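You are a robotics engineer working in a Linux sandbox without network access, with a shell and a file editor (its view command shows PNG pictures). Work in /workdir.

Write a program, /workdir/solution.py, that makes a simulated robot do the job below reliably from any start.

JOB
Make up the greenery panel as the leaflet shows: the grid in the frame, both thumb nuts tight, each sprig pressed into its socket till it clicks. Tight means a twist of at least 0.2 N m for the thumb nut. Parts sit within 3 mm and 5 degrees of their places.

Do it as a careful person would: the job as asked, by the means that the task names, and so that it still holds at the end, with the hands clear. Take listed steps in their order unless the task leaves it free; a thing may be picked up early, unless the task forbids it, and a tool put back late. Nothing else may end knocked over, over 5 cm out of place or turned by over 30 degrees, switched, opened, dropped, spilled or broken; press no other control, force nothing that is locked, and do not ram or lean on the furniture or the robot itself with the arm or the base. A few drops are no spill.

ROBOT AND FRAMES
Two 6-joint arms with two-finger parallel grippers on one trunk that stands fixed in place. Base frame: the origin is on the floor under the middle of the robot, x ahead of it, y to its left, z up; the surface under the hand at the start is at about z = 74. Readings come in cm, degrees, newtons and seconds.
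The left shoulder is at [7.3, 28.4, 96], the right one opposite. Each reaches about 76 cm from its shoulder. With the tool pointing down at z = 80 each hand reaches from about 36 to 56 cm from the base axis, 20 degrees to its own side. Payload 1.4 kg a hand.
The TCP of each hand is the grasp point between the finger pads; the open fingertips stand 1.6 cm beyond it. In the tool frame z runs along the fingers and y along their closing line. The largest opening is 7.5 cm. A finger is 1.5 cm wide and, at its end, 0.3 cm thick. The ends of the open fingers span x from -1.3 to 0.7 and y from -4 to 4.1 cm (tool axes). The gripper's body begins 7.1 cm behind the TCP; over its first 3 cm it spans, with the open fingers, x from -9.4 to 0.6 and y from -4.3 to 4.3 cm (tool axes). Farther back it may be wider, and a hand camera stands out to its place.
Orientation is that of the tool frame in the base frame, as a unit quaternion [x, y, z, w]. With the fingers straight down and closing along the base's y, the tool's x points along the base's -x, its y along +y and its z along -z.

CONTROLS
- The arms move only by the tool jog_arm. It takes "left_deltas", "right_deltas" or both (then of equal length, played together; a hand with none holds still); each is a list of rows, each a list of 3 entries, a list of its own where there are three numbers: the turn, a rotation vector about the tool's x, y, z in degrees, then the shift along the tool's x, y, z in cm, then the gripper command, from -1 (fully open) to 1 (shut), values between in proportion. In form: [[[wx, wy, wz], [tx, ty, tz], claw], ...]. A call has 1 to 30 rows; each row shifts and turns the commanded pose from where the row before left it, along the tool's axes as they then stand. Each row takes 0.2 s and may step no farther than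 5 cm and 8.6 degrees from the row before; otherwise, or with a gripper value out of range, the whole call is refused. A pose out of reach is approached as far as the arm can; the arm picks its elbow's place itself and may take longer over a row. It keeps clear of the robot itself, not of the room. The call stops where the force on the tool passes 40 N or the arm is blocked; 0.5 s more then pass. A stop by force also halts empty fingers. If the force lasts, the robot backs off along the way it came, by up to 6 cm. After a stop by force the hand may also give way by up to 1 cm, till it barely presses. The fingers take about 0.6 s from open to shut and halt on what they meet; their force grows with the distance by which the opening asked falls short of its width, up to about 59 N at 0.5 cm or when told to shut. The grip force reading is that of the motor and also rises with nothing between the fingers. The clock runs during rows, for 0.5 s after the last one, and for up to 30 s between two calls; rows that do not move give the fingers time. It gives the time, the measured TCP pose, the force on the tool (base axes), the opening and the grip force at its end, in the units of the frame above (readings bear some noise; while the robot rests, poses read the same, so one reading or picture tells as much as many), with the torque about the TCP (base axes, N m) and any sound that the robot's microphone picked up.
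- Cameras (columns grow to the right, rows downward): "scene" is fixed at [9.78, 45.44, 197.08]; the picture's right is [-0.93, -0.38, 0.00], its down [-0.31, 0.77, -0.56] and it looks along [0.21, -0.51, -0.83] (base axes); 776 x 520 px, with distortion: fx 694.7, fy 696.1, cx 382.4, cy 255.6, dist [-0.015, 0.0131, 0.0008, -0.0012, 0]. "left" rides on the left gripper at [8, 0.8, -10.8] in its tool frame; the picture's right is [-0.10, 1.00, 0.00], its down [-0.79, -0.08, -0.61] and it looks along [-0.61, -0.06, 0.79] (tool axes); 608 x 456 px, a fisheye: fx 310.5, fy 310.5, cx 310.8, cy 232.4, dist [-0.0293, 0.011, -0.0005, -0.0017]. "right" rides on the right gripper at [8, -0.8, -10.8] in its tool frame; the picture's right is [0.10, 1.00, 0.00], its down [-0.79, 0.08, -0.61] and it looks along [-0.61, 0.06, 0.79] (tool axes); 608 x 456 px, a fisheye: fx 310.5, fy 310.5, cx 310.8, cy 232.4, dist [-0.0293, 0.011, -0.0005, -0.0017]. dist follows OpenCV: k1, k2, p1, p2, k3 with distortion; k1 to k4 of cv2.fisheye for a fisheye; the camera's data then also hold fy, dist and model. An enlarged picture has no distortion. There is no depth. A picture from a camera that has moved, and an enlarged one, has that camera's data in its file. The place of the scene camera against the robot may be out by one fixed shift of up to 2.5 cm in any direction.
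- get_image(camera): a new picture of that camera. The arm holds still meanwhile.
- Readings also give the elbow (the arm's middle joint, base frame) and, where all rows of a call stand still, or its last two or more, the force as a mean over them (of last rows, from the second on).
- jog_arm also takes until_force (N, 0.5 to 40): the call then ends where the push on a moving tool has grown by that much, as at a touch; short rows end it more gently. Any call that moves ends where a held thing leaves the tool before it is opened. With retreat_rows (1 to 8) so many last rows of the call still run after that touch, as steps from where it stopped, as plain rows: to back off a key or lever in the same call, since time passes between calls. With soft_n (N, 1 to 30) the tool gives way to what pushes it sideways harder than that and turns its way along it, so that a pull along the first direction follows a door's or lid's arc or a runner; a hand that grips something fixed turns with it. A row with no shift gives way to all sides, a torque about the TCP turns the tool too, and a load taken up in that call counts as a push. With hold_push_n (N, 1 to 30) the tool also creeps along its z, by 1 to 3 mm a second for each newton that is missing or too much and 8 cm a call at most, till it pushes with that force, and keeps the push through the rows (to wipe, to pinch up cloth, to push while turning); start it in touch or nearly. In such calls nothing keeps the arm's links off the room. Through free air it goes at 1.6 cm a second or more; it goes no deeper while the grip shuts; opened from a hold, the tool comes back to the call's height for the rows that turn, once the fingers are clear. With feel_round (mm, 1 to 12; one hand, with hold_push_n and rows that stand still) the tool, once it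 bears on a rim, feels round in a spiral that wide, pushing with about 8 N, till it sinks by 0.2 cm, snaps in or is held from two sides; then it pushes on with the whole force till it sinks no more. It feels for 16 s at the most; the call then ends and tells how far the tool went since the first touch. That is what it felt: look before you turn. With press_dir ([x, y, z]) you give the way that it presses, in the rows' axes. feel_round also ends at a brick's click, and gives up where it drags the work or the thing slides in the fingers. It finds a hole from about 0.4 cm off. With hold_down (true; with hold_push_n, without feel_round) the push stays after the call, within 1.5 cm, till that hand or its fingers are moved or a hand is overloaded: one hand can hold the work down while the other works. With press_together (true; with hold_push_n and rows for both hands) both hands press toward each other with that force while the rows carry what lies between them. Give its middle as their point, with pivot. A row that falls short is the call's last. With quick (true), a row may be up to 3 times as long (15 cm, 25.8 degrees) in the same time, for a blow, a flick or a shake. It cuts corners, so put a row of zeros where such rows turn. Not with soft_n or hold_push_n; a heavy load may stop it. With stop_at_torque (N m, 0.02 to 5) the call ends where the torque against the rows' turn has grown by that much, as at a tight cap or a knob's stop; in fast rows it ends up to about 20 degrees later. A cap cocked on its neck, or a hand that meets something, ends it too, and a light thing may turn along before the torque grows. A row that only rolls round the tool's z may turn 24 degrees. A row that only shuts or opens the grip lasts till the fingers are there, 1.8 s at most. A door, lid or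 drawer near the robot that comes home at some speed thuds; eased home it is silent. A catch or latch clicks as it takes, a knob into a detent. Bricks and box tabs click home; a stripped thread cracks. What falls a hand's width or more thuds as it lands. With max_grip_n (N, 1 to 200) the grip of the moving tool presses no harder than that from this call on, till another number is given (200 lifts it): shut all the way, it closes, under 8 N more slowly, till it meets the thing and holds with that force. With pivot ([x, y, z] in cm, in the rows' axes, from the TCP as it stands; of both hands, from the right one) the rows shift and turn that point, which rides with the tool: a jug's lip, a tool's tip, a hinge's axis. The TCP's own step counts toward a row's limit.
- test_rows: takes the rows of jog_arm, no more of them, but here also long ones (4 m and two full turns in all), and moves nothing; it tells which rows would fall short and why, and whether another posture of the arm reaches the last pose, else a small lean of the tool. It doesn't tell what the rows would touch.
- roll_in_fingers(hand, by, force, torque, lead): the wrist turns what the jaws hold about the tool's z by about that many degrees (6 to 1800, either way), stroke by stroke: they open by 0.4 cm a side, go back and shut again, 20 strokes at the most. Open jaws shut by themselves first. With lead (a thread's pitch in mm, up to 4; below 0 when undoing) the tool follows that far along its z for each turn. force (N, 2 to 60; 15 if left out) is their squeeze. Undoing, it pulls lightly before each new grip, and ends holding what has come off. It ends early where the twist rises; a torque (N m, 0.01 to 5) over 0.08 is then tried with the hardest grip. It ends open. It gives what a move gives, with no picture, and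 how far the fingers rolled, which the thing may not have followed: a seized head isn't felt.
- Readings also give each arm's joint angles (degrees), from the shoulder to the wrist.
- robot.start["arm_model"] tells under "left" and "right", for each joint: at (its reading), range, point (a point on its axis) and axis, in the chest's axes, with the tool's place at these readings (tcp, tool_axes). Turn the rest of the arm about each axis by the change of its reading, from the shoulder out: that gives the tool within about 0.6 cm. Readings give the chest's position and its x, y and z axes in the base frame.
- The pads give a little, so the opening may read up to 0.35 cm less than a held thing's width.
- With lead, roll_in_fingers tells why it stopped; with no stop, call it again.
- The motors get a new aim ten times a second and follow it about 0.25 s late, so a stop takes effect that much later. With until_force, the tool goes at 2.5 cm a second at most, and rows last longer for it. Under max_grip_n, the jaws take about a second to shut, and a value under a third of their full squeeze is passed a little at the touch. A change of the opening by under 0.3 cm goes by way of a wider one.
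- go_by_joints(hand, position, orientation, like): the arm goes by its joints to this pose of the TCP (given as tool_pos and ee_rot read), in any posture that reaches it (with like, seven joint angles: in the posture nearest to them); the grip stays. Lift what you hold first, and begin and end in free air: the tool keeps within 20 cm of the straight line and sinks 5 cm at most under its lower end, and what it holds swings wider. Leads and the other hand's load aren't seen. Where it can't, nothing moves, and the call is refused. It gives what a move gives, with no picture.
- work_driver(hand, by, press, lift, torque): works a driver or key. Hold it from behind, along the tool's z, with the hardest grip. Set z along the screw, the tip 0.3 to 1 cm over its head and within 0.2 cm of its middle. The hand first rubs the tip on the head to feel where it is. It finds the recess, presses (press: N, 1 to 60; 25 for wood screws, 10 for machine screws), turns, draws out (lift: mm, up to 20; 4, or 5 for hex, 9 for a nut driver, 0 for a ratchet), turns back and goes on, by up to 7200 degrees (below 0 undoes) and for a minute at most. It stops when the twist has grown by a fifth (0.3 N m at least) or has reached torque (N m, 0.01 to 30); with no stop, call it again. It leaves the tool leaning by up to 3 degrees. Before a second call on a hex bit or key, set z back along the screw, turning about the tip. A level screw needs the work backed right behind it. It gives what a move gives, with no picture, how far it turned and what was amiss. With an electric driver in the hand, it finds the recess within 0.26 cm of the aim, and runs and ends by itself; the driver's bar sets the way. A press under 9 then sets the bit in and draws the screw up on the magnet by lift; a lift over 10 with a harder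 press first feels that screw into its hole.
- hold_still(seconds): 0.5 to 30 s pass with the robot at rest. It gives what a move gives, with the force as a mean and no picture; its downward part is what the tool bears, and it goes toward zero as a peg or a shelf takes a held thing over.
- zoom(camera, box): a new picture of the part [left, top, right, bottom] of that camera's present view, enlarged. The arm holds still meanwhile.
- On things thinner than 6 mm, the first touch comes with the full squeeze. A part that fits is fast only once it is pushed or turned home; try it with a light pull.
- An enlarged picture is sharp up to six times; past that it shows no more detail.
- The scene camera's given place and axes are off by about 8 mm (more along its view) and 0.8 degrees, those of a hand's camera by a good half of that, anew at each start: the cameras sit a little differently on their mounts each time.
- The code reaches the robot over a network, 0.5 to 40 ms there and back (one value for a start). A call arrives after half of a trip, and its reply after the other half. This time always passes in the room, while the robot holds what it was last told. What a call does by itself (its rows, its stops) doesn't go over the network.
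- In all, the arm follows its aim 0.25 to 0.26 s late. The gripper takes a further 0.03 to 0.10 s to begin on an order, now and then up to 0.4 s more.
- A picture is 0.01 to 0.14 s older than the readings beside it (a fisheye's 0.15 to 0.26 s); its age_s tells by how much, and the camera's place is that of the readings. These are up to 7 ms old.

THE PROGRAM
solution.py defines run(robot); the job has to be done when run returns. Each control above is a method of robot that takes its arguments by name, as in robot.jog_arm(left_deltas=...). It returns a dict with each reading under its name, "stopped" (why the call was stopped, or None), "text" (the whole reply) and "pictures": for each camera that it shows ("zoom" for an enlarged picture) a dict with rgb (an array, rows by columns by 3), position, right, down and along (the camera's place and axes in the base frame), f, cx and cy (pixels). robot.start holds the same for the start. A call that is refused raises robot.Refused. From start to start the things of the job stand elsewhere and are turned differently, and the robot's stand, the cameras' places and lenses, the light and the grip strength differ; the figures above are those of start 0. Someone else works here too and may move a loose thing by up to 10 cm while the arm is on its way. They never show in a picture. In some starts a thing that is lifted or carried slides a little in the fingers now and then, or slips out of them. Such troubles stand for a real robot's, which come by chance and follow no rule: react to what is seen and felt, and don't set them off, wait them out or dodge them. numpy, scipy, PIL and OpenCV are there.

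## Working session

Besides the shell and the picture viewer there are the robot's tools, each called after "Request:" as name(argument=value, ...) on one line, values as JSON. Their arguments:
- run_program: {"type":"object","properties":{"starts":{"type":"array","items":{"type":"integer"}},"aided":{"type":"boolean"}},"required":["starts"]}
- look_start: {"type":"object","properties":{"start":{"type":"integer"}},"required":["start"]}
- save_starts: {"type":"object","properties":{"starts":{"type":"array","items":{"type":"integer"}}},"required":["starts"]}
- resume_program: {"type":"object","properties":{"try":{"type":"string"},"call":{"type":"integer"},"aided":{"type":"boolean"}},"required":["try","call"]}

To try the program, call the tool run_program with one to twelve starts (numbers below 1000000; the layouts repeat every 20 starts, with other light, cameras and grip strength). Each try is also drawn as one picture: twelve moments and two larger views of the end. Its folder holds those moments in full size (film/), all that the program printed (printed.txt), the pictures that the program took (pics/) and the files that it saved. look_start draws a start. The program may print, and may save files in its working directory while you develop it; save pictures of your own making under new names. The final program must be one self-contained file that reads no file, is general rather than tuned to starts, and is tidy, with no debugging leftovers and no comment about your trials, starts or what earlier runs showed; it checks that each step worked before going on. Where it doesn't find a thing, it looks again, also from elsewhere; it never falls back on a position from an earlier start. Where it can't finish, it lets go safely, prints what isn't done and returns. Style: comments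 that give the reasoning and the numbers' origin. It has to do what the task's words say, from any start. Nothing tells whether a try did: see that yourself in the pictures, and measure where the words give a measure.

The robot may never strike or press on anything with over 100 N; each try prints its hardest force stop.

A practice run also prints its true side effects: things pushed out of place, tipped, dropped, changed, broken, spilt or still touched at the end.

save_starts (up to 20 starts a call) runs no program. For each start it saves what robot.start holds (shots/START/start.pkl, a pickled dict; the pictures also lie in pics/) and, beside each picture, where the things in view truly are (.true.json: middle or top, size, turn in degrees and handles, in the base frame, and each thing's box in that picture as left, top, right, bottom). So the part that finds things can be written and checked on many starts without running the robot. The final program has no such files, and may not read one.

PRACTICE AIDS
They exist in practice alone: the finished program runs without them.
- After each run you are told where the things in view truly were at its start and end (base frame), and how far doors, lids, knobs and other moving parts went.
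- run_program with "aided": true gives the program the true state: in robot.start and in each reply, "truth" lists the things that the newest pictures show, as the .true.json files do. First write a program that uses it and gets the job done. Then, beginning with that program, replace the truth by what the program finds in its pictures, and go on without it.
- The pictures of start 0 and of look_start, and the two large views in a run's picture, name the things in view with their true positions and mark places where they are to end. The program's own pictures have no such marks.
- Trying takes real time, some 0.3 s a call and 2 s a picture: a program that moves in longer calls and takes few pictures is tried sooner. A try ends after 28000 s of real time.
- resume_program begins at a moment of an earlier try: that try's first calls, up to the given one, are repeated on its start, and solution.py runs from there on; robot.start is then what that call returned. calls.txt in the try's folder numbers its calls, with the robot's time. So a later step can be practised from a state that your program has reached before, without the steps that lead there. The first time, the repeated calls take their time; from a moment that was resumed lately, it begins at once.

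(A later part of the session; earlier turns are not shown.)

Request:
run_program(starts=[21,22,24,25])

```text
start 21: the program ran to its end; ended at 885 s after 643 calls; force stops 0; side effects: none; picture: runs/019_start21/film.png
truly, at the start (base frame, cm): lattice grid middle [36.9, 7.1, 74.9], turned -143.0 degrees; thumb nut middle [21.0, -45.9, 75.0], turned 174.0 degrees; thumb nut middle [57.3, -31.0, 75.0], turned -90.0 degrees; boxwood sprig middle [34.5, -58.0, 76.7], turned -152.0 degrees; purple flower sprig middle [36.0, -43.3, 76.8], turned -135.0 degrees; yellow grass sprig middle [26.7, -44.7, 77.1], turned -90.0 degrees; boxwood sprig middle [58.2, -58.5, 76.7], turned 65.0 degrees; yellow grass sprig middle [42.9, -51.3, 77.1], turned -90.0 degrees; white flower sprig middle [25.8, -20.1, 76.7], turned 79.0 degrees; yellow grass sprig middle [64.7, -45.8, 76.7], turned -45.0 degrees; boxwood sprig middle [26.7, -51.3, 77.1], turned -90.0 degrees; yellow grass sprig middle [27.1, -28.3, 76.7], turned -141.0 degrees; purple flower sprig middle [49.4, -59.2, 76.7], turned 111.0 degrees; boxwood sprig middle [55.8, -42.7, 76.7], turned 60.0 degrees; purple tier middle [30.7, -70.0, 76.5], turned -90.0 degrees; sprig holder middle [40.2, -48.0, 74.8], turned -90.0 degrees
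truly, at the end (base frame, cm): lattice grid middle [44.1, -23.0, 75.8], turned 89.0 degrees; thumb nut middle [44.1, -34.2, 76.7], turned -144.0 degrees; thumb nut middle [57.3, -31.0, 75.0], turned -90.0 degrees; boxwood sprig middle [49.9, -33.3, 78.3], turned -22.0 degrees; purple flower sprig middle [38.2, -26.4, 78.3], turned -108.0 degrees; yellow grass sprig middle [50.0, -26.5, 78.3], turned 30.0 degrees; boxwood sprig middle [38.1, -33.2, 78.3], turned -175.0 degrees; yellow grass sprig middle [38.3, -19.6, 78.3], turned -1.0 degrees; white flower sprig middle [44.1, -23.0, 78.3], turned -1.0 degrees; yellow grass sprig middle [44.1, -29.8, 78.3], turned 24.0 degrees; boxwood sprig middle [38.4, -12.8, 78.3], turned 0.0 degrees; yellow grass sprig middle [44.2, -16.2, 78.3], turned -71.0 degrees; purple flower sprig middle [50.1, -19.7, 78.3], turned -159.0 degrees; boxwood sprig middle [50.2, -12.9, 78.3], turned 80.0 degrees; brown box right lid wing middle [27.5, 39.9, 74.1], turned to 0.0 degrees (shut 90.0, open 0.0); brown box right back ear middle [26.5, 51.0, 74.1], turned to 0.0 degrees (shut 90.0, open 0.0)
truly, parts that move: brown box lid flap turns from 90 (shut) to 0 (open) degrees: 0 at the start, 0 to 0 on the way, 0 at the end; brown box right lid wing turns from 90 (shut) to 0 (open) degrees: 0 at the start, 0 to 0 on the way, 0 at the end; brown box lid turns from 90 (shut) to 0 (open) degrees: 0 at the start, 0 to 0 on the way, 0 at the end; brown box left lid wing turns from 90 (shut) to 0 (open) degrees: 0 at the start, 0 to 0 on the way, 0 at the end; brown box back wall turns from 90 (shut) to 0 (open) degrees: -0 at the start, -0 to -0 on the way, -0 at the end; brown box right back ear turns from 90 (shut) to 0 (open) degrees: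 0 at the start, 0 to 0 on the way, 0 at the end
The panel is made up.

start 22: the program ran to its end; ended at 873 s after 641 calls; force stops 0; side effects: none; picture: runs/019_start22/film.png
truly, at the start (base frame, cm): lattice grid middle [47.6, 14.5, 74.9], turned 4.0 degrees; thumb nut middle [25.6, -16.8, 75.0], turned 49.0 degrees; thumb nut middle [26.8, -30.5, 75.0], turned 127.0 degrees; boxwood sprig middle [34.9, -57.5, 76.7], turned 102.0 degrees; purple flower sprig middle [25.1, -59.4, 76.7], turned -110.0 degrees; yellow grass sprig middle [30.7, -23.5, 76.7], turned -174.0 degrees; boxwood sprig middle [58.2, -38.5, 76.7], turned -91.0 degrees; yellow grass sprig middle [22.5, -44.6, 76.7], turned -154.0 degrees; white flower sprig middle [36.4, -42.0, 76.7], turned 114.0 degrees; yellow grass sprig middle [57.6, -46.4, 76.7], turned -77.0 degrees; boxwood sprig middle [26.7, -51.3, 77.1], turned -90.0 degrees; yellow grass sprig middle [23.6, -36.6, 76.7], turned 12.0 degrees; purple flower sprig middle [47.9, -58.7, 76.7], turned 26.0 degrees; boxwood sprig middle [59.7, -52.9, 76.7], turned -4.0 degrees; sprig holder middle [40.2, -48.0, 74.8], turned -90.0 degrees; wall frame middle [44.2, -23.0, 75.3], turned -90.0 degrees
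truly, at the end (base frame, cm): lattice grid middle [44.1, -23.0, 75.8], turned -90.0 degrees; thumb nut middle [25.6, -16.8, 75.0], turned 49.0 degrees; thumb nut middle [44.1, -11.7, 76.7], turned -140.0 degrees; boxwood sprig middle [50.0, -33.2, 78.3], turned -129.0 degrees; purple flower sprig middle [38.2, -26.4, 78.3], turned -19.0 degrees; yellow grass sprig middle [38.2, -19.6, 78.3], turned 96.0 degrees; boxwood sprig middle [50.0, -12.8, 78.3], turned -12.0 degrees; yellow grass sprig middle [50.0, -26.4, 78.3], turned -33.0 degrees; white flower sprig middle [44.1, -23.0, 78.3], turned -176.0 degrees; yellow grass sprig middle [44.1, -29.8, 78.3], turned -27.0 degrees; boxwood sprig middle [38.2, -33.2, 78.3], turned -70.0 degrees; yellow grass sprig middle [44.1, -16.2, 78.3], turned 172.0 degrees; purple flower sprig middle [50.0, -19.6, 78.3], turned 136.0 degrees; boxwood sprig middle [38.2, -12.8, 78.3], turned 15.0 degrees; brown box right lid wing middle [27.5, 39.9, 74.1], turned to 0.0 degrees (shut 90.0, open 0.0); brown box right back ear middle [26.5, 51.0, 74.1], turned to 0.0 degrees (shut 90.0, open 0.0)
truly, parts that move: brown box lid flap turns from 90 (shut) to 0 (open) degrees: 0 at the start, 0 to 0 on the way, 0 at the end; brown box lid turns from 90 (shut) to 0 (open) degrees: 0 at the start, 0 to 0 on the way, 0 at the end; brown box back wall turns from 90 (shut) to 0 (open) degrees: -0 at the start, -0 to -0 on the way, -0 at the end; brown box right lid wing turns from 90 (shut) to 0 (open) degrees: 0 at the start, 0 to 0 on the way, 0 at the end; brown box right back ear turns from 90 (shut) to 0 (open) degrees: 0 at the start, 0 to 0 on the way, 0 at the end
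The panel is made up.

start 24: the program ran to its end; ended at 909 s after 670 calls; force stops 0; side effects: none; picture: runs/019_start24/film.png
truly, at the start (base frame, cm): lattice grid middle [47.8, 20.0, 74.9], turned -2.0 degrees; thumb nut middle [27.7, 4.4, 75.0], turned -120.0 degrees; thumb nut middle [28.7, -15.1, 75.0], turned 155.0 degrees; boxwood sprig middle [32.1, -36.3, 77.1], turned -90.0 degrees; purple flower sprig middle [42.9, -29.7, 77.1], turned -90.0 degrees; yellow grass sprig middle [24.3, -38.0, 76.7], turned -32.0 degrees; boxwood sprig middle [48.3, -36.3, 77.1], turned -90.0 degrees; yellow grass sprig middle [31.9, -26.4, 76.7], turned 3.0 degrees; white flower sprig middle [23.5, -23.0, 76.7], turned -16.0 degrees; yellow grass sprig middle [57.0, -36.0, 76.7], turned 29.0 degrees; boxwood sprig middle [34.7, -45.3, 76.7], turned 178.0 degrees; yellow grass sprig middle [37.5, -36.3, 77.1], turned -90.0 degrees; purple flower sprig middle [46.5, -43.8, 76.7], turned -71.0 degrees; boxwood sprig middle [48.3, -29.7, 77.1], turned -90.0 degrees; sprig holder middle [40.2, -33.0, 74.8], turned -90.0 degrees; wall frame middle [44.2, -8.0, 75.3], turned -90.0 degrees
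truly, at the end (base frame, cm): lattice grid middle [44.1, -8.1, 75.8], turned 90.0 degrees; thumb nut middle [27.7, 4.4, 75.0], turned -120.0 degrees; thumb nut middle [44.1, 3.2, 76.7], turned -120.0 degrees; boxwood sprig middle [38.2, 2.1, 78.3], turned 10.0 degrees; purple flower sprig middle [38.2, -11.5, 78.3], turned -71.0 degrees; yellow grass sprig middle [44.1, -14.9, 78.3], turned -52.0 degrees; boxwood sprig middle [50.0, -18.3, 78.3], turned -40.0 degrees; yellow grass sprig middle [50.0, -11.5, 78.3], turned 92.0 degrees; white flower sprig middle [44.1, -8.1, 78.3], turned -46.0 degrees; yellow grass sprig middle [44.1, -1.3, 78.3], turned 99.0 degrees; boxwood sprig middle [50.0, 2.1, 78.3], turned -12.0 degrees; yellow grass sprig middle [38.2, -4.7, 78.3], turned -59.0 degrees; purple flower sprig middle [50.0, -4.7, 78.3], turned 38.0 degrees; boxwood sprig middle [38.2, -18.3, 78.3], turned -90.0 degrees; purple tier middle [30.7, -55.0, 76.5], turned -90.0 degrees; brown box lid flap middle [37.2, 45.0, 74.1], turned to 0.0 degrees (shut 90.0, open 0.0)
truly, parts that move: brown box lid flap turns from 90 (shut) to 0 (open) degrees: 0 at the start, 0 to 0 on the way, 0 at the end; brown box right lid wing turns from 90 (shut) to 0 (open) degrees: 0 at the start, 0 to 0 on the way, 0 at the end
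The panel is made up.

start 25: the program crashed; ended at 597 s after 382 calls; force stops 7, the hardest at 40 N; side effects: none; picture: runs/019_start25/film.png
truly, at the start (base frame, cm): lattice grid middle [40.8, 16.5, 74.9], turned -1.0 degrees; thumb nut middle [24.3, 3.8, 75.0], turned 56.0 degrees; thumb nut middle [26.3, -12.1, 75.0], turned -153.0 degrees; boxwood sprig middle [32.1, -41.3, 77.1], turned -90.0 degrees; purple flower sprig middle [27.9, -19.9, 76.7], turned 27.0 degrees; yellow grass sprig middle [27.0, -49.9, 76.7], turned -20.0 degrees; boxwood sprig middle [62.0, -45.2, 76.7], turned 88.0 degrees; yellow grass sprig middle [42.7, -43.6, 76.7], turned -54.0 degrees; white flower sprig middle [37.5, -34.7, 77.1], turned -90.0 degrees; yellow grass sprig middle [56.5, -36.2, 76.7], turned 168.0 degrees; boxwood sprig middle [24.0, -29.7, 76.7], turned 170.0 degrees; yellow grass sprig middle [34.1, -49.7, 76.7], turned 66.0 degrees; purple flower sprig middle [32.1, -34.7, 77.1], turned -90.0 degrees; boxwood sprig middle [44.9, -32.1, 76.7], turned -112.0 degrees; sprig holder middle [40.2, -38.0, 74.8], turned -90.0 degrees; wall frame middle [44.2, -13.0, 75.3], turned -90.0 degrees
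truly, at the end (base frame, cm): lattice grid middle [44.3, -13.1, 75.8], turned -89.0 degrees; thumb nut middle [44.3, -24.3, 76.7], turned -60.0 degrees; thumb nut middle [26.3, -12.1, 75.0], turned -153.0 degrees; boxwood sprig middle [32.1, -41.3, 77.1], turned -90.0 degrees; purple flower sprig middle [27.9, -19.9, 76.7], turned 27.0 degrees; yellow grass sprig middle [44.2, -6.3, 78.3], turned 160.0 degrees; boxwood sprig middle [62.0, -45.2, 76.7], turned 88.0 degrees; yellow grass sprig middle [42.7, -43.6, 76.7], turned -54.0 degrees; white flower sprig middle [44.3, -13.1, 78.3], turned -49.0 degrees; yellow grass sprig middle [58.1, -28.7, 76.7], turned 76.0 degrees; boxwood sprig middle [24.0, -29.7, 76.7], turned 170.0 degrees; yellow grass sprig middle [50.2, -16.5, 78.3], turned -144.0 degrees; purple flower sprig middle [32.1, -34.7, 77.1], turned -90.0 degrees; boxwood sprig middle [44.9, -32.1, 76.7], turned -112.0 degrees; leaflet middle [73.6, -16.2, 87.3], turned -90.0 degrees; sprig holder middle [40.2, -38.0, 74.8], turned -90.0 degrees
truly, parts that move: brown box lid flap turns from 90 (shut) to 0 (open) degrees: 0 at the start, 0 to 0 on the way, 0 at the end; brown box right lid wing turns from 90 (shut) to 0 (open) degrees: 0 at the start, 0 to 0 on the way, 0 at the end
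yellow sprig 3: the right hand was stopped on its way (stopped in row 28 (right hand): the force on the tool passed its limit at 40 N (the readings are from after the stop); the commanded pose is now the measured one)
yellow sprig 3: the right hand was stopped on its way (stopped in row 2 (right hand): the force on the tool passed its limit at 40 N (the readings are from after the stop); the commanded pose is now the measured one)
yellow sprig 3: the right hand was stopped on its way (stopped in row 4 (right hand): the force on the tool passed its limit at 40 N (the readings are from after the stop); the commanded pose is now the measured one)
yellow sprig 3: the right hand was stopped on its way (stopped in row 2 (right hand): the force on the tool passed its limit at 40 N (the readings are from after the stop); the commanded pose is now the measured one)
yellow sprig 3: the right hand was stopped on its way (stopped in row 3 (right hand): the force on the tool passed its limit at 40 N (the readings are from after the stop); the commanded pose is now the measured one)
yellow sprig 3: the right hand was stopped on its way (stopped in row 3 (right hand): the force on the tool passed its limit at 40 N (the readings are from after the stop); the commanded pose is now the measured one)
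Traceback (most recent call last):
  File "solution.py", line 1931, in run
    try: job.do()
         ~~~~~~^^
  File "solution.py", line 1614, in do
    self.rest(self.busy)
    ~~~~~~~~~^^^^^^^^^^^
  File "solution.py", line 1288, in rest
    self.travel(arm, self.lookout(arm, *LOOKOUTS[-1]))
    ~~~~~~~~~~~^^^^^^^^^^^^^^^^^^^^^^^^^^^^^^^^^^^^^^^
  File "solution.py", line 1272, in travel
    raise Trouble(f"the {arm.hand} hand was stopped on its way ({arm.reply['stopped']})")
<run_path>.Trouble: the right hand was stopped on its way (stopped in row 2 (right hand): the force on the tool passed its limit at 40 N (the readings are from after the stop); the commanded pose is now the measured one)
```

```bash
cd /workdir; grep  'NOTE\|STOP\|SHORT\|RIM\|^lay\|ABORT' runs/019_*/log.txt | cut -c10-200 | head -60
```

```text
start21/log.txt: RIM [ 0.1  -0.12  0.13] [ 0.35 -0.19 -0.05]
start21/log.txt: RIM [0.05 0.19 0.13] [ 0.19  0.48 -0.05]
start21/log.txt: RIM [-0.19 -0.    0.01] [-0.14  0.09 -0.05]
start22/log.txt: RIM [ 0.14 -0.09  0.14] [ 0.36 -0.2  -0.05]
start24/log.txt: RIM [0.15 0.19 0.08] [ 0.25  0.33 -0.05]
start24/log.txt: RIM [ 0.   -0.06 -0.1 ] [-0.06 -0.06 -0.05]
start24/log.txt: RIM [0.03 0.22 0.13] [ 0.18  0.41 -0.05]
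start25/log.txt:  STOP 376 stopped in row 28 (right hand): the force on the tool passed its limit at 40 N (the readings are from after the stop); the commanded pose is now the m
start25/log.txt:  STOP 377 stopped in row 2 (right hand): the force on the tool passed its limit at 40 N (the readings are from after the stop); the commanded pose is now the me
start25/log.txt:  STOP 378 stopped in row 4 (right hand): the force on the tool passed its limit at 40 N (the readings are from after the stop); the commanded pose is now the me
start25/log.txt:  STOP 379 stopped in row 2 (right hand): the force on the tool passed its limit at 40 N (the readings are from after the stop); the commanded pose is now the me
start25/log.txt:  STOP 380 stopped in row 3 (right hand): the force on the tool passed its limit at 40 N (the readings are from after the stop); the commanded pose is now the me
start25/log.txt:  STOP 381 stopped in row 3 (right hand): the force on the tool passed its limit at 40 N (the readings are from after the stop); the commanded pose is now the me
start25/log.txt:  STOP 382 stopped in row 2 (right hand): the force on the tool passed its limit at 40 N (the readings are from after the stop); the commanded pose is now the me
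start25/log.txt:  NOTE 382 right hand out of reach, approached as far as the arm can: row 1 (row 1: the arm can't take that pose from this posture; short by 1.1 cm and 0.0 degrees)
```

```bash
cd /workdir; wc -l src/*.py dev/hooks.py; cat src/10_core.py src/20_parts.py src/30_kin.py
```

```text
  110 src/10_core.py
   40 src/20_parts.py
  110 src/30_kin.py
  161 src/40_pic.py
  326 src/50_fit.py
  210 src/60_arm.py
  166 src/70_world.py
  168 src/80_cell.py
  274 src/85_handle.py
  298 src/90_job.py
   72 dev/hooks.py
 1935 total
import itertools
from collections import namedtuple
from functools import cached_property, partial

import cv2
import numpy as np
from scipy import ndimage
from scipy.optimize import least_squares
from scipy.spatial.transform import Rotation

# ---------------------------------------------------------------------------
# Geometry (cm and degrees throughout; a pose is a 4 x 4 matrix)
# ---------------------------------------------------------------------------

ZERO, UP = np.zeros(3), np.array([0.0, 0.0, 1.0])


def norm(v):
    return np.linalg.norm(v, axis=-1)


def unit(v):
    v = np.asarray(v, float)
    return v / (norm(v)[..., None] + 1e-12)


def sind(angle):
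    return np.sin(np.radians(angle))


def cosd(angle):
    return np.cos(np.radians(angle))


def atan2d(y, x):
    return np.degrees(np.arctan2(y, x))


def angle_between(a, b):
    return atan2d(norm(np.cross(a, b)), np.sum(a * b, -1))


def rot(vector):
    return Rotation.from_rotvec(vector, degrees=True).as_matrix()


def rotvec(matrix):
    return Rotation.from_matrix(matrix).as_rotvec(degrees=True)


def about(axis, angle):
    """Rotation matrices about the x, y or z axis (0, 1, 2), for any array of angles."""
    i, j = (axis + 1) % 3, (axis + 2) % 3
    R = np.zeros(np.shape(angle) + (3, 3))
    R[..., axis, axis] = 1
    R[..., i, i] = R[..., j, j] = cosd(angle)
    R[..., j, i] = sind(angle)
    R[..., i, j] = -R[..., j, i]
    return R


def swing(a, b):
    """The smallest rotation that takes direction a to direction b."""
    return rot(unit(np.cross(a, b) + [1e-9, 0, 0]) * angle_between(a, b))


def pose(R, p):
    T = np.zeros(np.broadcast_shapes(np.shape(R)[:-2], np.shape(p)[:-1]) + (4, 4))
    T[..., :3, :3], T[..., :3, 3], T[..., 3, 3] = R, p, 1
    return T


def shift(p):
    return pose(np.eye(3), p)


def flat_pose(x, y, yaw, z):
    return pose(about(2, yaw), [x, y, z])


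def raised(T, height):
    return shift(height * UP) @ T


def yaw_of(T):
    return atan2d(T[..., 1, 0], T[..., 0, 0])


def inv(T):
    Rt = np.swapaxes(T[..., :3, :3], -1, -2)
    return pose(Rt, -(Rt @ T[..., :3, 3:])[..., 0])


def apply(T, points):
    """Points carried by one pose, or (n x 3) points by each of several poses."""
    if T.ndim == 2:
        return np.asarray(points, float) @ T[:3, :3].T + T[:3, 3]
    return np.asarray(points, float) @ np.swapaxes(T[..., :3, :3], -1, -2) + T[..., None, :3, 3]


def nudge(T, x):
    """T turned by x[:3] and shifted by x[3:6] in its own axes."""
    return T @ pose(rot(x[:3]), x[3:6])


def lattice(*axes):
    """All combinations of the given values, one per row."""
    return np.stack(np.meshgrid(*axes, indexing="ij"), -1).reshape(-1, len(axes)).astype(float)


# ---------------------------------------------------------------------------
# The parts. Sizes were measured in enlarged pictures; each origin is the
# middle of the part's underside, with x along its long side.
# ---------------------------------------------------------------------------

TABLE = 74.0                       # height of the work surface, as the task gives it

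FRAME_OUTER = (14.5, 9.78)         # half length and half width
FRAME_INNER = (13.0, 8.26)
FRAME_RIM, FRAME_FLOOR = 2.08, 0.9  # heights of the rim and of the back board

PITCH, ROW = 6.8, 5.89             # the sockets form equilateral triangles
GRID_BORDER = (12.6, 7.9)          # middle lines of the outer bars
BAR = 0.31                         # width and height of a bar
SOCKET_RADIUS, SOCKET_TOP = 0.65, 1.77
STUD_X = 11.22                     # the eyes and the studs lie on the long middle line
STUD_RADIUS, STUD_TOP = 0.29, 2.7
EYE_RADIUS, EYE_TOP = 0.85, 0.8
STEM_RADIUS, STEM_LENGTH, COLLAR_RADIUS = 0.27, 1.2, 0.6

# Nuts and sprigs have their origin in the middle of the head and z pointing away from the foot.
# Each kind: its colour, how many there are, the head's radius, and its middle over the foot.
Kind = namedtuple("Kind", "name colour count radius height")
NUT = Kind("thumb nut", "yellow", 2, 1.25, 1.4)
WHITE = Kind("white sprig", "white", 1, 2.15, 3.6)
YELLOW = Kind("yellow sprig", "yellow", 4, 2.3, 3.6)
PURPLE = Kind("purple sprig", "purple", 2, 2.15, 3.6)
BOXWOOD = Kind("boxwood sprig", "boxwood", 4, 2.15, 3.6)

# The leaflet's steps 4 to 7 with the sockets of its view from above. The pattern is the
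# same after half a turn, so it does not matter which way round the grid lies.
PLANTING = {
    WHITE: [(0, 0)],
    YELLOW: [(PITCH, 0), (-PITCH, 0), (PITCH / 2, ROW), (-PITCH / 2, -ROW)],
    PURPLE: [(-PITCH / 2, ROW), (PITCH / 2, -ROW)],
    BOXWOOD: [(1.5 * PITCH, ROW), (1.5 * PITCH, -ROW), (-1.5 * PITCH, ROW), (-1.5 * PITCH, -ROW)],
}
SOCKETS = np.array([socket for sockets in PLANTING.values() for socket in sockets], float)


# ---------------------------------------------------------------------------
# Arm kinematics. Lengths and ranges are those of robot.start["arm_model"].
# ---------------------------------------------------------------------------

SIDE = {"left": -1, "right": 1}    # the two arms' joints 1, 5 and 6 count in opposite senses
UPPER_ARM, FOREARM, WRIST, CRANK = 26.40, 25.22, 7.40, 13.76
WRIST_TO_TCP = np.array([4.40, 0.0, 16.63])
# The elbow is straight at CRANK degrees; it is kept a little bent, away from that singularity.
JOINT_LOW = np.array([-148.0, -88.0, 20.0, -88.0, 2.0, -118.0])
JOINT_HIGH = np.array([173.0, 118.0, 175.0, 88.0, 178.0, 118.0])


def shoulder(hand):
    return np.array([6.0, -30.0 * SIDE[hand], 96.0])


def forward(hand, q):
    """TCP poses for joint angles (... x 6)."""
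    q, side = np.asarray(q, float), SIDE[hand]
    links = np.cumsum(q[..., 1:4], -1) - [0, CRANK, 0]
    lengths = np.array([UPPER_ARM, FOREARM, WRIST])
    radius, heading = 2.0 + sind(links) @ lengths, side * q[..., 0]
    wrist = np.stack([radius * cosd(heading), radius * sind(heading), cosd(links) @ lengths], -1)
    R = (about(2, heading) @ about(1, links[..., 2])
         @ about(0, side * (q[..., 4] - 90)) @ about(2, side * q[..., 5]))
    return pose(R, shoulder(hand) + wrist + R @ WRIST_TO_TCP)


def inverse(hand, T):
    """Joint angles for TCP poses; the elbow comes out straight where a pose is too far."""
    R, side = T[..., :3, :3], SIDE[hand]
    wrist = T[..., :3, 3] - R @ WRIST_TO_TCP - shoulder(hand)
    heading = atan2d(wrist[..., 1], wrist[..., 0])
    local = about(2, -heading) @ R
    pitch = atan2d(local[..., 0, 2], local[..., 2, 2]) % 360
    lean = -np.degrees(np.arcsin(np.clip(local[..., 1, 2], -1, 1)))
    roll = atan2d(local[..., 1, 0], local[..., 1, 1])
    r = norm(wrist[..., :2]) - 2.0 - WRIST * sind(pitch)
    z = wrist[..., 2] - WRIST * cosd(pitch)
    cosine = np.clip((r * r + z * z - UPPER_ARM ** 2 - FOREARM ** 2) / (2 * UPPER_ARM * FOREARM), -1, 1)
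    bend = np.degrees(np.arccos(cosine))
    upper = atan2d(r, z) - atan2d(FOREARM * sind(bend), UPPER_ARM + FOREARM * cosine)
    elbow = bend + CRANK
    return np.stack([side * heading, upper, elbow, pitch - upper - elbow, 90 + side * lean, side * roll], -1)


def joint_margin(q):
    return np.minimum(q - JOINT_LOW, JOINT_HIGH - q).min(-1)


def hand_axes(heading, lean):
    """Fingers that close along a level line and lean from straight down toward the heading.

    The camera is on the side away from the heading, so a lean brings it lower.
    """
    return about(2, heading) @ about(1, 180.0 - np.asarray(lean))


def nominal_mount(hand):
    """The hand camera's pose in the tool frame, as the task gives it."""
    side = SIDE[hand]
    along = unit([-0.609, 0.060 * side, 0.791])
    down = unit(np.cross(along, [0.0975 * side, 0.995, 0.0]))
    return pose(np.column_stack([np.cross(down, along), down, along]), [8.0, -0.8 * side, -10.8])


class ArmErrors:
    """How an arm truly stands for given motor readings.

    The numbers are the joints' offsets, their sag under the arm's weight, the turn and shift
    of the arm's foot, the turn of the camera about the fingertips, a scale, and a shift of the
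    hand on the wrist. Fitted to views of the grid and the frame they bring the readings' error
    from degrees and centimetres down to about 0.2 degrees and 0.1 cm. SPREAD is the size to be
    expected of each.
    """
    SPREAD = np.array([1, 1, 1, 3, 2, 2, 0.5, 0.5, 0.6, 0.4, 0.5, 0.6, 0.3, 0.5, 0.5, 0.4, 0.2, 0.3, 0.1, 0.002,
                       0.15, 0.1, 0.05])

    def __init__(self, hand):
        self.hand = hand
        self.values = np.zeros(len(self.SPREAD))
        self.mount_at_tips = nominal_mount(hand)

    def tool(self, q, values=None):
        x = self.values if values is None else values
        links = np.cumsum(q[..., 1:4], -1) - [0, CRANK, 0]
        upper, fore, tool = np.moveaxis(sind(links), -1, 0)
        # Each joint sags with the level reach of the links beyond it.
        levers = np.stack([1.3 * upper + fore + 0.3 * tool, fore + 0.3 * tool, tool,
                           cosd(q[..., 4]) * cosd(links[..., 2])], -1)
        bent = q + x[:6]
        bent[..., 1:5] += x[6:10] * levers
        foot = shoulder(self.hand)
        T = pose(rot(x[10:13]), x[13:16]) @ shift(-foot) @ forward(self.hand, bent) @ shift(x[20:23])
        T[..., :3, 3] = foot + T[..., :3, 3] * (1 + x[19])
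        return T

    def mount(self, values=None):
        x = self.values if values is None else values
        return pose(rot(x[16:19]), Fingers.TIP) @ shift(-Fingers.TIP) @ self.mount_at_tips

    def reading(self, T):
        """The pose to command so that the tool truly stands at T."""
        aim = T
        for _ in range(3):
            q = inverse(self.hand, aim)
            aim = forward(self.hand, q) @ inv(self.tool(q)) @ T
        return aim
```

```bash
cd /workdir; cat src/60_arm.py
```

```text
# ---------------------------------------------------------------------------
# Self-calibration
# ---------------------------------------------------------------------------

class Panel:
    """The frame or the grid as it lies level in one place. Its sightings calibrate the arms."""

    def __init__(self, shape, T, z):
        self.shape, self.z = shape, z
        self.place = np.array([T[0, 3], T[1, 3], yaw_of(T)])

    @property
    def T(self):
        return flat_pose(*self.place, self.z)


class Calibration:
    """Finds the arms' errors and the panels' places that agree with all sightings."""

    def __init__(self, arms):
        self.sightings = {arm: [] for arm in arms}
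        self.panels = []

    def add(self, pic, panel, fit):
        if panel not in self.panels:
            self.panels.append(panel)
        # The arm's model itself is good to about 0.12 degrees and 0.05 cm.
        weight = np.linalg.inv(np.linalg.cholesky(fit.covariance + np.diag([0.12] * 3 + [0.05] * 3) ** 2))
        self.sightings[pic.arm].append((pic.q, inv(pic.T) @ fit.T, self.panels.index(panel), weight))

    def solve(self):
        arms = [arm for arm, seen in self.sightings.items() if seen]
        data = [[np.array(column) for column in zip(*self.sightings[arm])] for arm in arms]
        count = len(arms) * len(ArmErrors.SPREAD)

        def split(y):
            return y[:count].reshape(len(arms), -1) * ArmErrors.SPREAD, y[count:].reshape(-1, 3)

        def misses(y):
            errors, places = split(y)
            panels = inv(np.array([flat_pose(*place, panel.z) for place, panel in zip(places, self.panels)]))
            parts = [y[:count]]
            for arm, x, (q, in_camera, index, weight) in zip(arms, errors, data):
                off = panels[index] @ arm.errors.tool(q, x) @ arm.errors.mount(x) @ in_camera
                miss = np.einsum("nij,nj->ni", weight, np.hstack([rotvec(off[:, :3, :3]), off[:, :3, 3]]))
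                parts.append((miss / (1 + (norm(miss)[:, None] / 5) ** 2) ** 0.4).ravel())   # a wrong one fades out
            return np.concatenate(parts)

        start = [arm.errors.values / ArmErrors.SPREAD for arm in arms] + [panel.place for panel in self.panels]
        errors, places = split(least_squares(misses, np.concatenate(start), ftol=1e-3, max_nfev=25).x)
        for arm, x in zip(arms, errors):
            arm.errors.values = x
        for panel, place in zip(self.panels, places):
            panel.place = place


# ---------------------------------------------------------------------------
# Moving an arm
# ---------------------------------------------------------------------------

FULL_GAP = 7.5


class Arm:
    """One arm with its camera. Poses given to it and read from T are true ones, not readings."""

    def __init__(self, robot, hand):
        self.robot, self.hand = robot, hand
        self.errors = ArmErrors(hand)
        self.lens = Picture(robot.start["pictures"][hand], None)
        self.tint = table_colour(self.lens.rgb)
        self.claw, self.heard = -1.0, ""
        self.read(robot.start)

    def read(self, reply):
        self.reply = reply
        self.reading = pose(Rotation.from_quat(self.value("ee_rot")).as_matrix(), self.value("tool_pos"))
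        self.q = inverse(self.hand, self.reading)     # finer than the rounded joint angles
        self.gap = self.value("finger_gap")
        self.heard += "".join(line for line in reply["text"].splitlines() if line.startswith("heard"))
        return reply

    def value(self, name):
        return self.reply[f"{self.hand}_{name}"]

    @property
    def T(self):
        return self.errors.tool(self.q)

    def jog(self, steps, **options):
        """Play (turn, shift) rows, 30 to a call, until they end or a call is stopped."""
        rows = [[list(map(float, turn)), list(map(float, move)), self.claw] for turn, move in steps]
        for first in range(0, len(rows), 30):
            self.read(self.robot.jog_arm(**{f"{self.hand}_deltas": rows[first:first + 30]}, **options))
            if self.reply["stopped"]:
                break
        return self.reply

    def follow(self, path, stride=3.0, turn=8.0, **options):
        """Go through the poses in straight pieces, at most stride cm and turn degrees a row."""
        steps, here = [], self.reading
        for there in self.errors.reading(np.array(path)):
            way, spin = there[:3, 3] - here[:3, 3], rotvec(here[:3, :3].T @ there[:3, :3])
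            n = int(max(norm(way) / stride, norm(spin) / turn)) + 1
            steps += [(spin / n, way / n @ here[:3, :3] @ rot(spin * i / n)) for i in range(n)]
            here = there
        return self.jog(steps, **options)

    def move(self, T, stride=1.5, **options):
        return self.follow([T], stride, **options)

    def move_by(self, way, stride=1.5, **options):
        n = int(norm(way) / stride) + 1
        return self.jog([(ZERO, np.divide(way, n) @ self.T[:3, :3])] * n, **options)

    def settle(self, T, within=0.1):
        """Friction leaves the tool 1 to 2 mm off its aim; small corrections take that out."""
        for _ in range(5):
            off = inv(self.T) @ T
            spin = rotvec(off[:3, :3])
            if norm((T - self.T)[:3, 3] * [1, 1, 0.5]) < within and norm(spin) < 0.7:
                return
            if norm(off[:3, 3]) > 0.4 or norm(spin) > 2:
                self.move(T, 0.7)
            else:
                self.jog([(0.7 * spin, 0.7 * off[:3, 3])])

    def lower(self, T, force):
        """Go straight down to the height of T or till it pushes with force; gives the height still left."""
        for _ in range(2):         # a brush that is over at once stops a call as well
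            left = self.T[2, 3] - T[2, 3]
            if left > 0.05 and not self.move_by(-left * UP, 0.2, until_force=force)["stopped"]:
                break
        return self.T[2, 3] - T[2, 3]

    def ease_down(self, T):
        """Sink toward T in short steps that also steer sideways; False if something bears against it.

        A step into something adds about 5 N, and at rest friction shows as up to 3 N.
        """
        unloaded = np.clip(self.value("wrist_force")[2], -3, 3)
        for _ in range(14):
            off = (T - self.T)[:3, 3]
            if off[2] > -0.05:
                return True
            self.move_by([0.6 * off[0], 0.6 * off[1], -0.16])
            if self.value("wrist_force")[2] - unloaded > 6:
                break
        return False

    def pause(self, rows=1):
        """Stand still; a hand camera's picture is up to 0.26 s old."""
        return self.jog([(ZERO, ZERO)] * rows)

    def set_gap(self, gap):
        self.claw = float(np.clip(1 - 2 * gap / FULL_GAP, -1, 1))
        for _ in range(3):
            if abs(self.gap - gap) > 0.15:
                self.pause()

    def shut(self, force):
        self.claw = 1.0
        return self.jog([(ZERO, ZERO)] * 2, max_grip_n=force)

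    def look(self):
        return Picture(self.robot.get_image(camera=self.hand)["pictures"][self.hand], self.tint, self)

    def zoom(self, point, radius):
        """An enlarged picture of the room within radius of a point."""
        centre = apply(inv(self.T @ self.errors.mount()), point)
        uv = self.lens.pixels(centre + radius * np.array([[1, 0, 0], [-1, 0, 0], [0, 1, 0], [0, -1, 0]]))
        box = np.clip([uv.min(0), uv.max(0)], [[0, 0], [8, 8]], [self.lens.size - 8, self.lens.size])
        return Picture(self.robot.zoom(camera=self.hand, box=box.ravel().tolist())["pictures"]["zoom"], self.tint, self)

    def station(self, azimuth, radius, z, heading=0.0, lean=0.0):
        """A tool pose given round the shoulder; heading counts from the arm's own direction."""
        return pose(hand_axes(azimuth + heading, lean),
                    shoulder(self.hand) * [1, 1, 0] + [radius * cosd(azimuth), radius * sind(azimuth), z])

    def sweep(self, start, end):
        """Poses on the way round the shoulder from start to end."""
        ends = []
        for T in (start, end):
            offset = T[:3, 3] - shoulder(self.hand)
            azimuth = atan2d(offset[1], offset[0])
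            turns = Rotation.from_matrix(about(2, -azimuth) @ T[:3, :3] @ about(1, 180)).as_euler("ZYX", True)
            ends.append([azimuth, norm(offset[:2]), offset[2], *turns])
        change = np.abs(np.subtract(*ends))
        count = int(max(norm(change / [4.5, 3.5, 3.5, 1e3, 1e3, 1e3]), norm(change[3:]) / 7.5)) + 2
        azimuth, radius, z, yaw, pitch, roll = np.linspace(*ends, count).T
        path = pose(about(2, azimuth + yaw) @ about(1, pitch) @ about(0, roll) @ about(1, 180),
                    shoulder(self.hand) + np.column_stack([radius * cosd(azimuth), radius * sind(azimuth), z]))
        outward = np.column_stack([cosd(azimuth), sind(azimuth), 0 * z])
        for _ in range(4):
            path[:, :3, 3] += outward * np.maximum(1.5 - self.foot_clearance(path), 0)[:, None]
        return path

    def foot_clearance(self, poses):
        """How far the camera is from where the robot stops it, 11 cm from the axis of the arm's own foot."""
        return norm((poses @ [9.0, 0, -12.8, 1])[..., :2] - shoulder(self.hand)[:2]) - 11

    def is_at(self, T):
        off = inv(self.T) @ T
        return norm(off[:3, 3]) < 1.2 and norm(rotvec(off[:3, :3])) < 4

    def reachable(self, poses):
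        """The poses, changed as far as the joints' ranges demand."""
        return self.errors.tool(np.clip(inverse(self.hand, self.errors.reading(poses)), JOINT_LOW, JOINT_HIGH))
```

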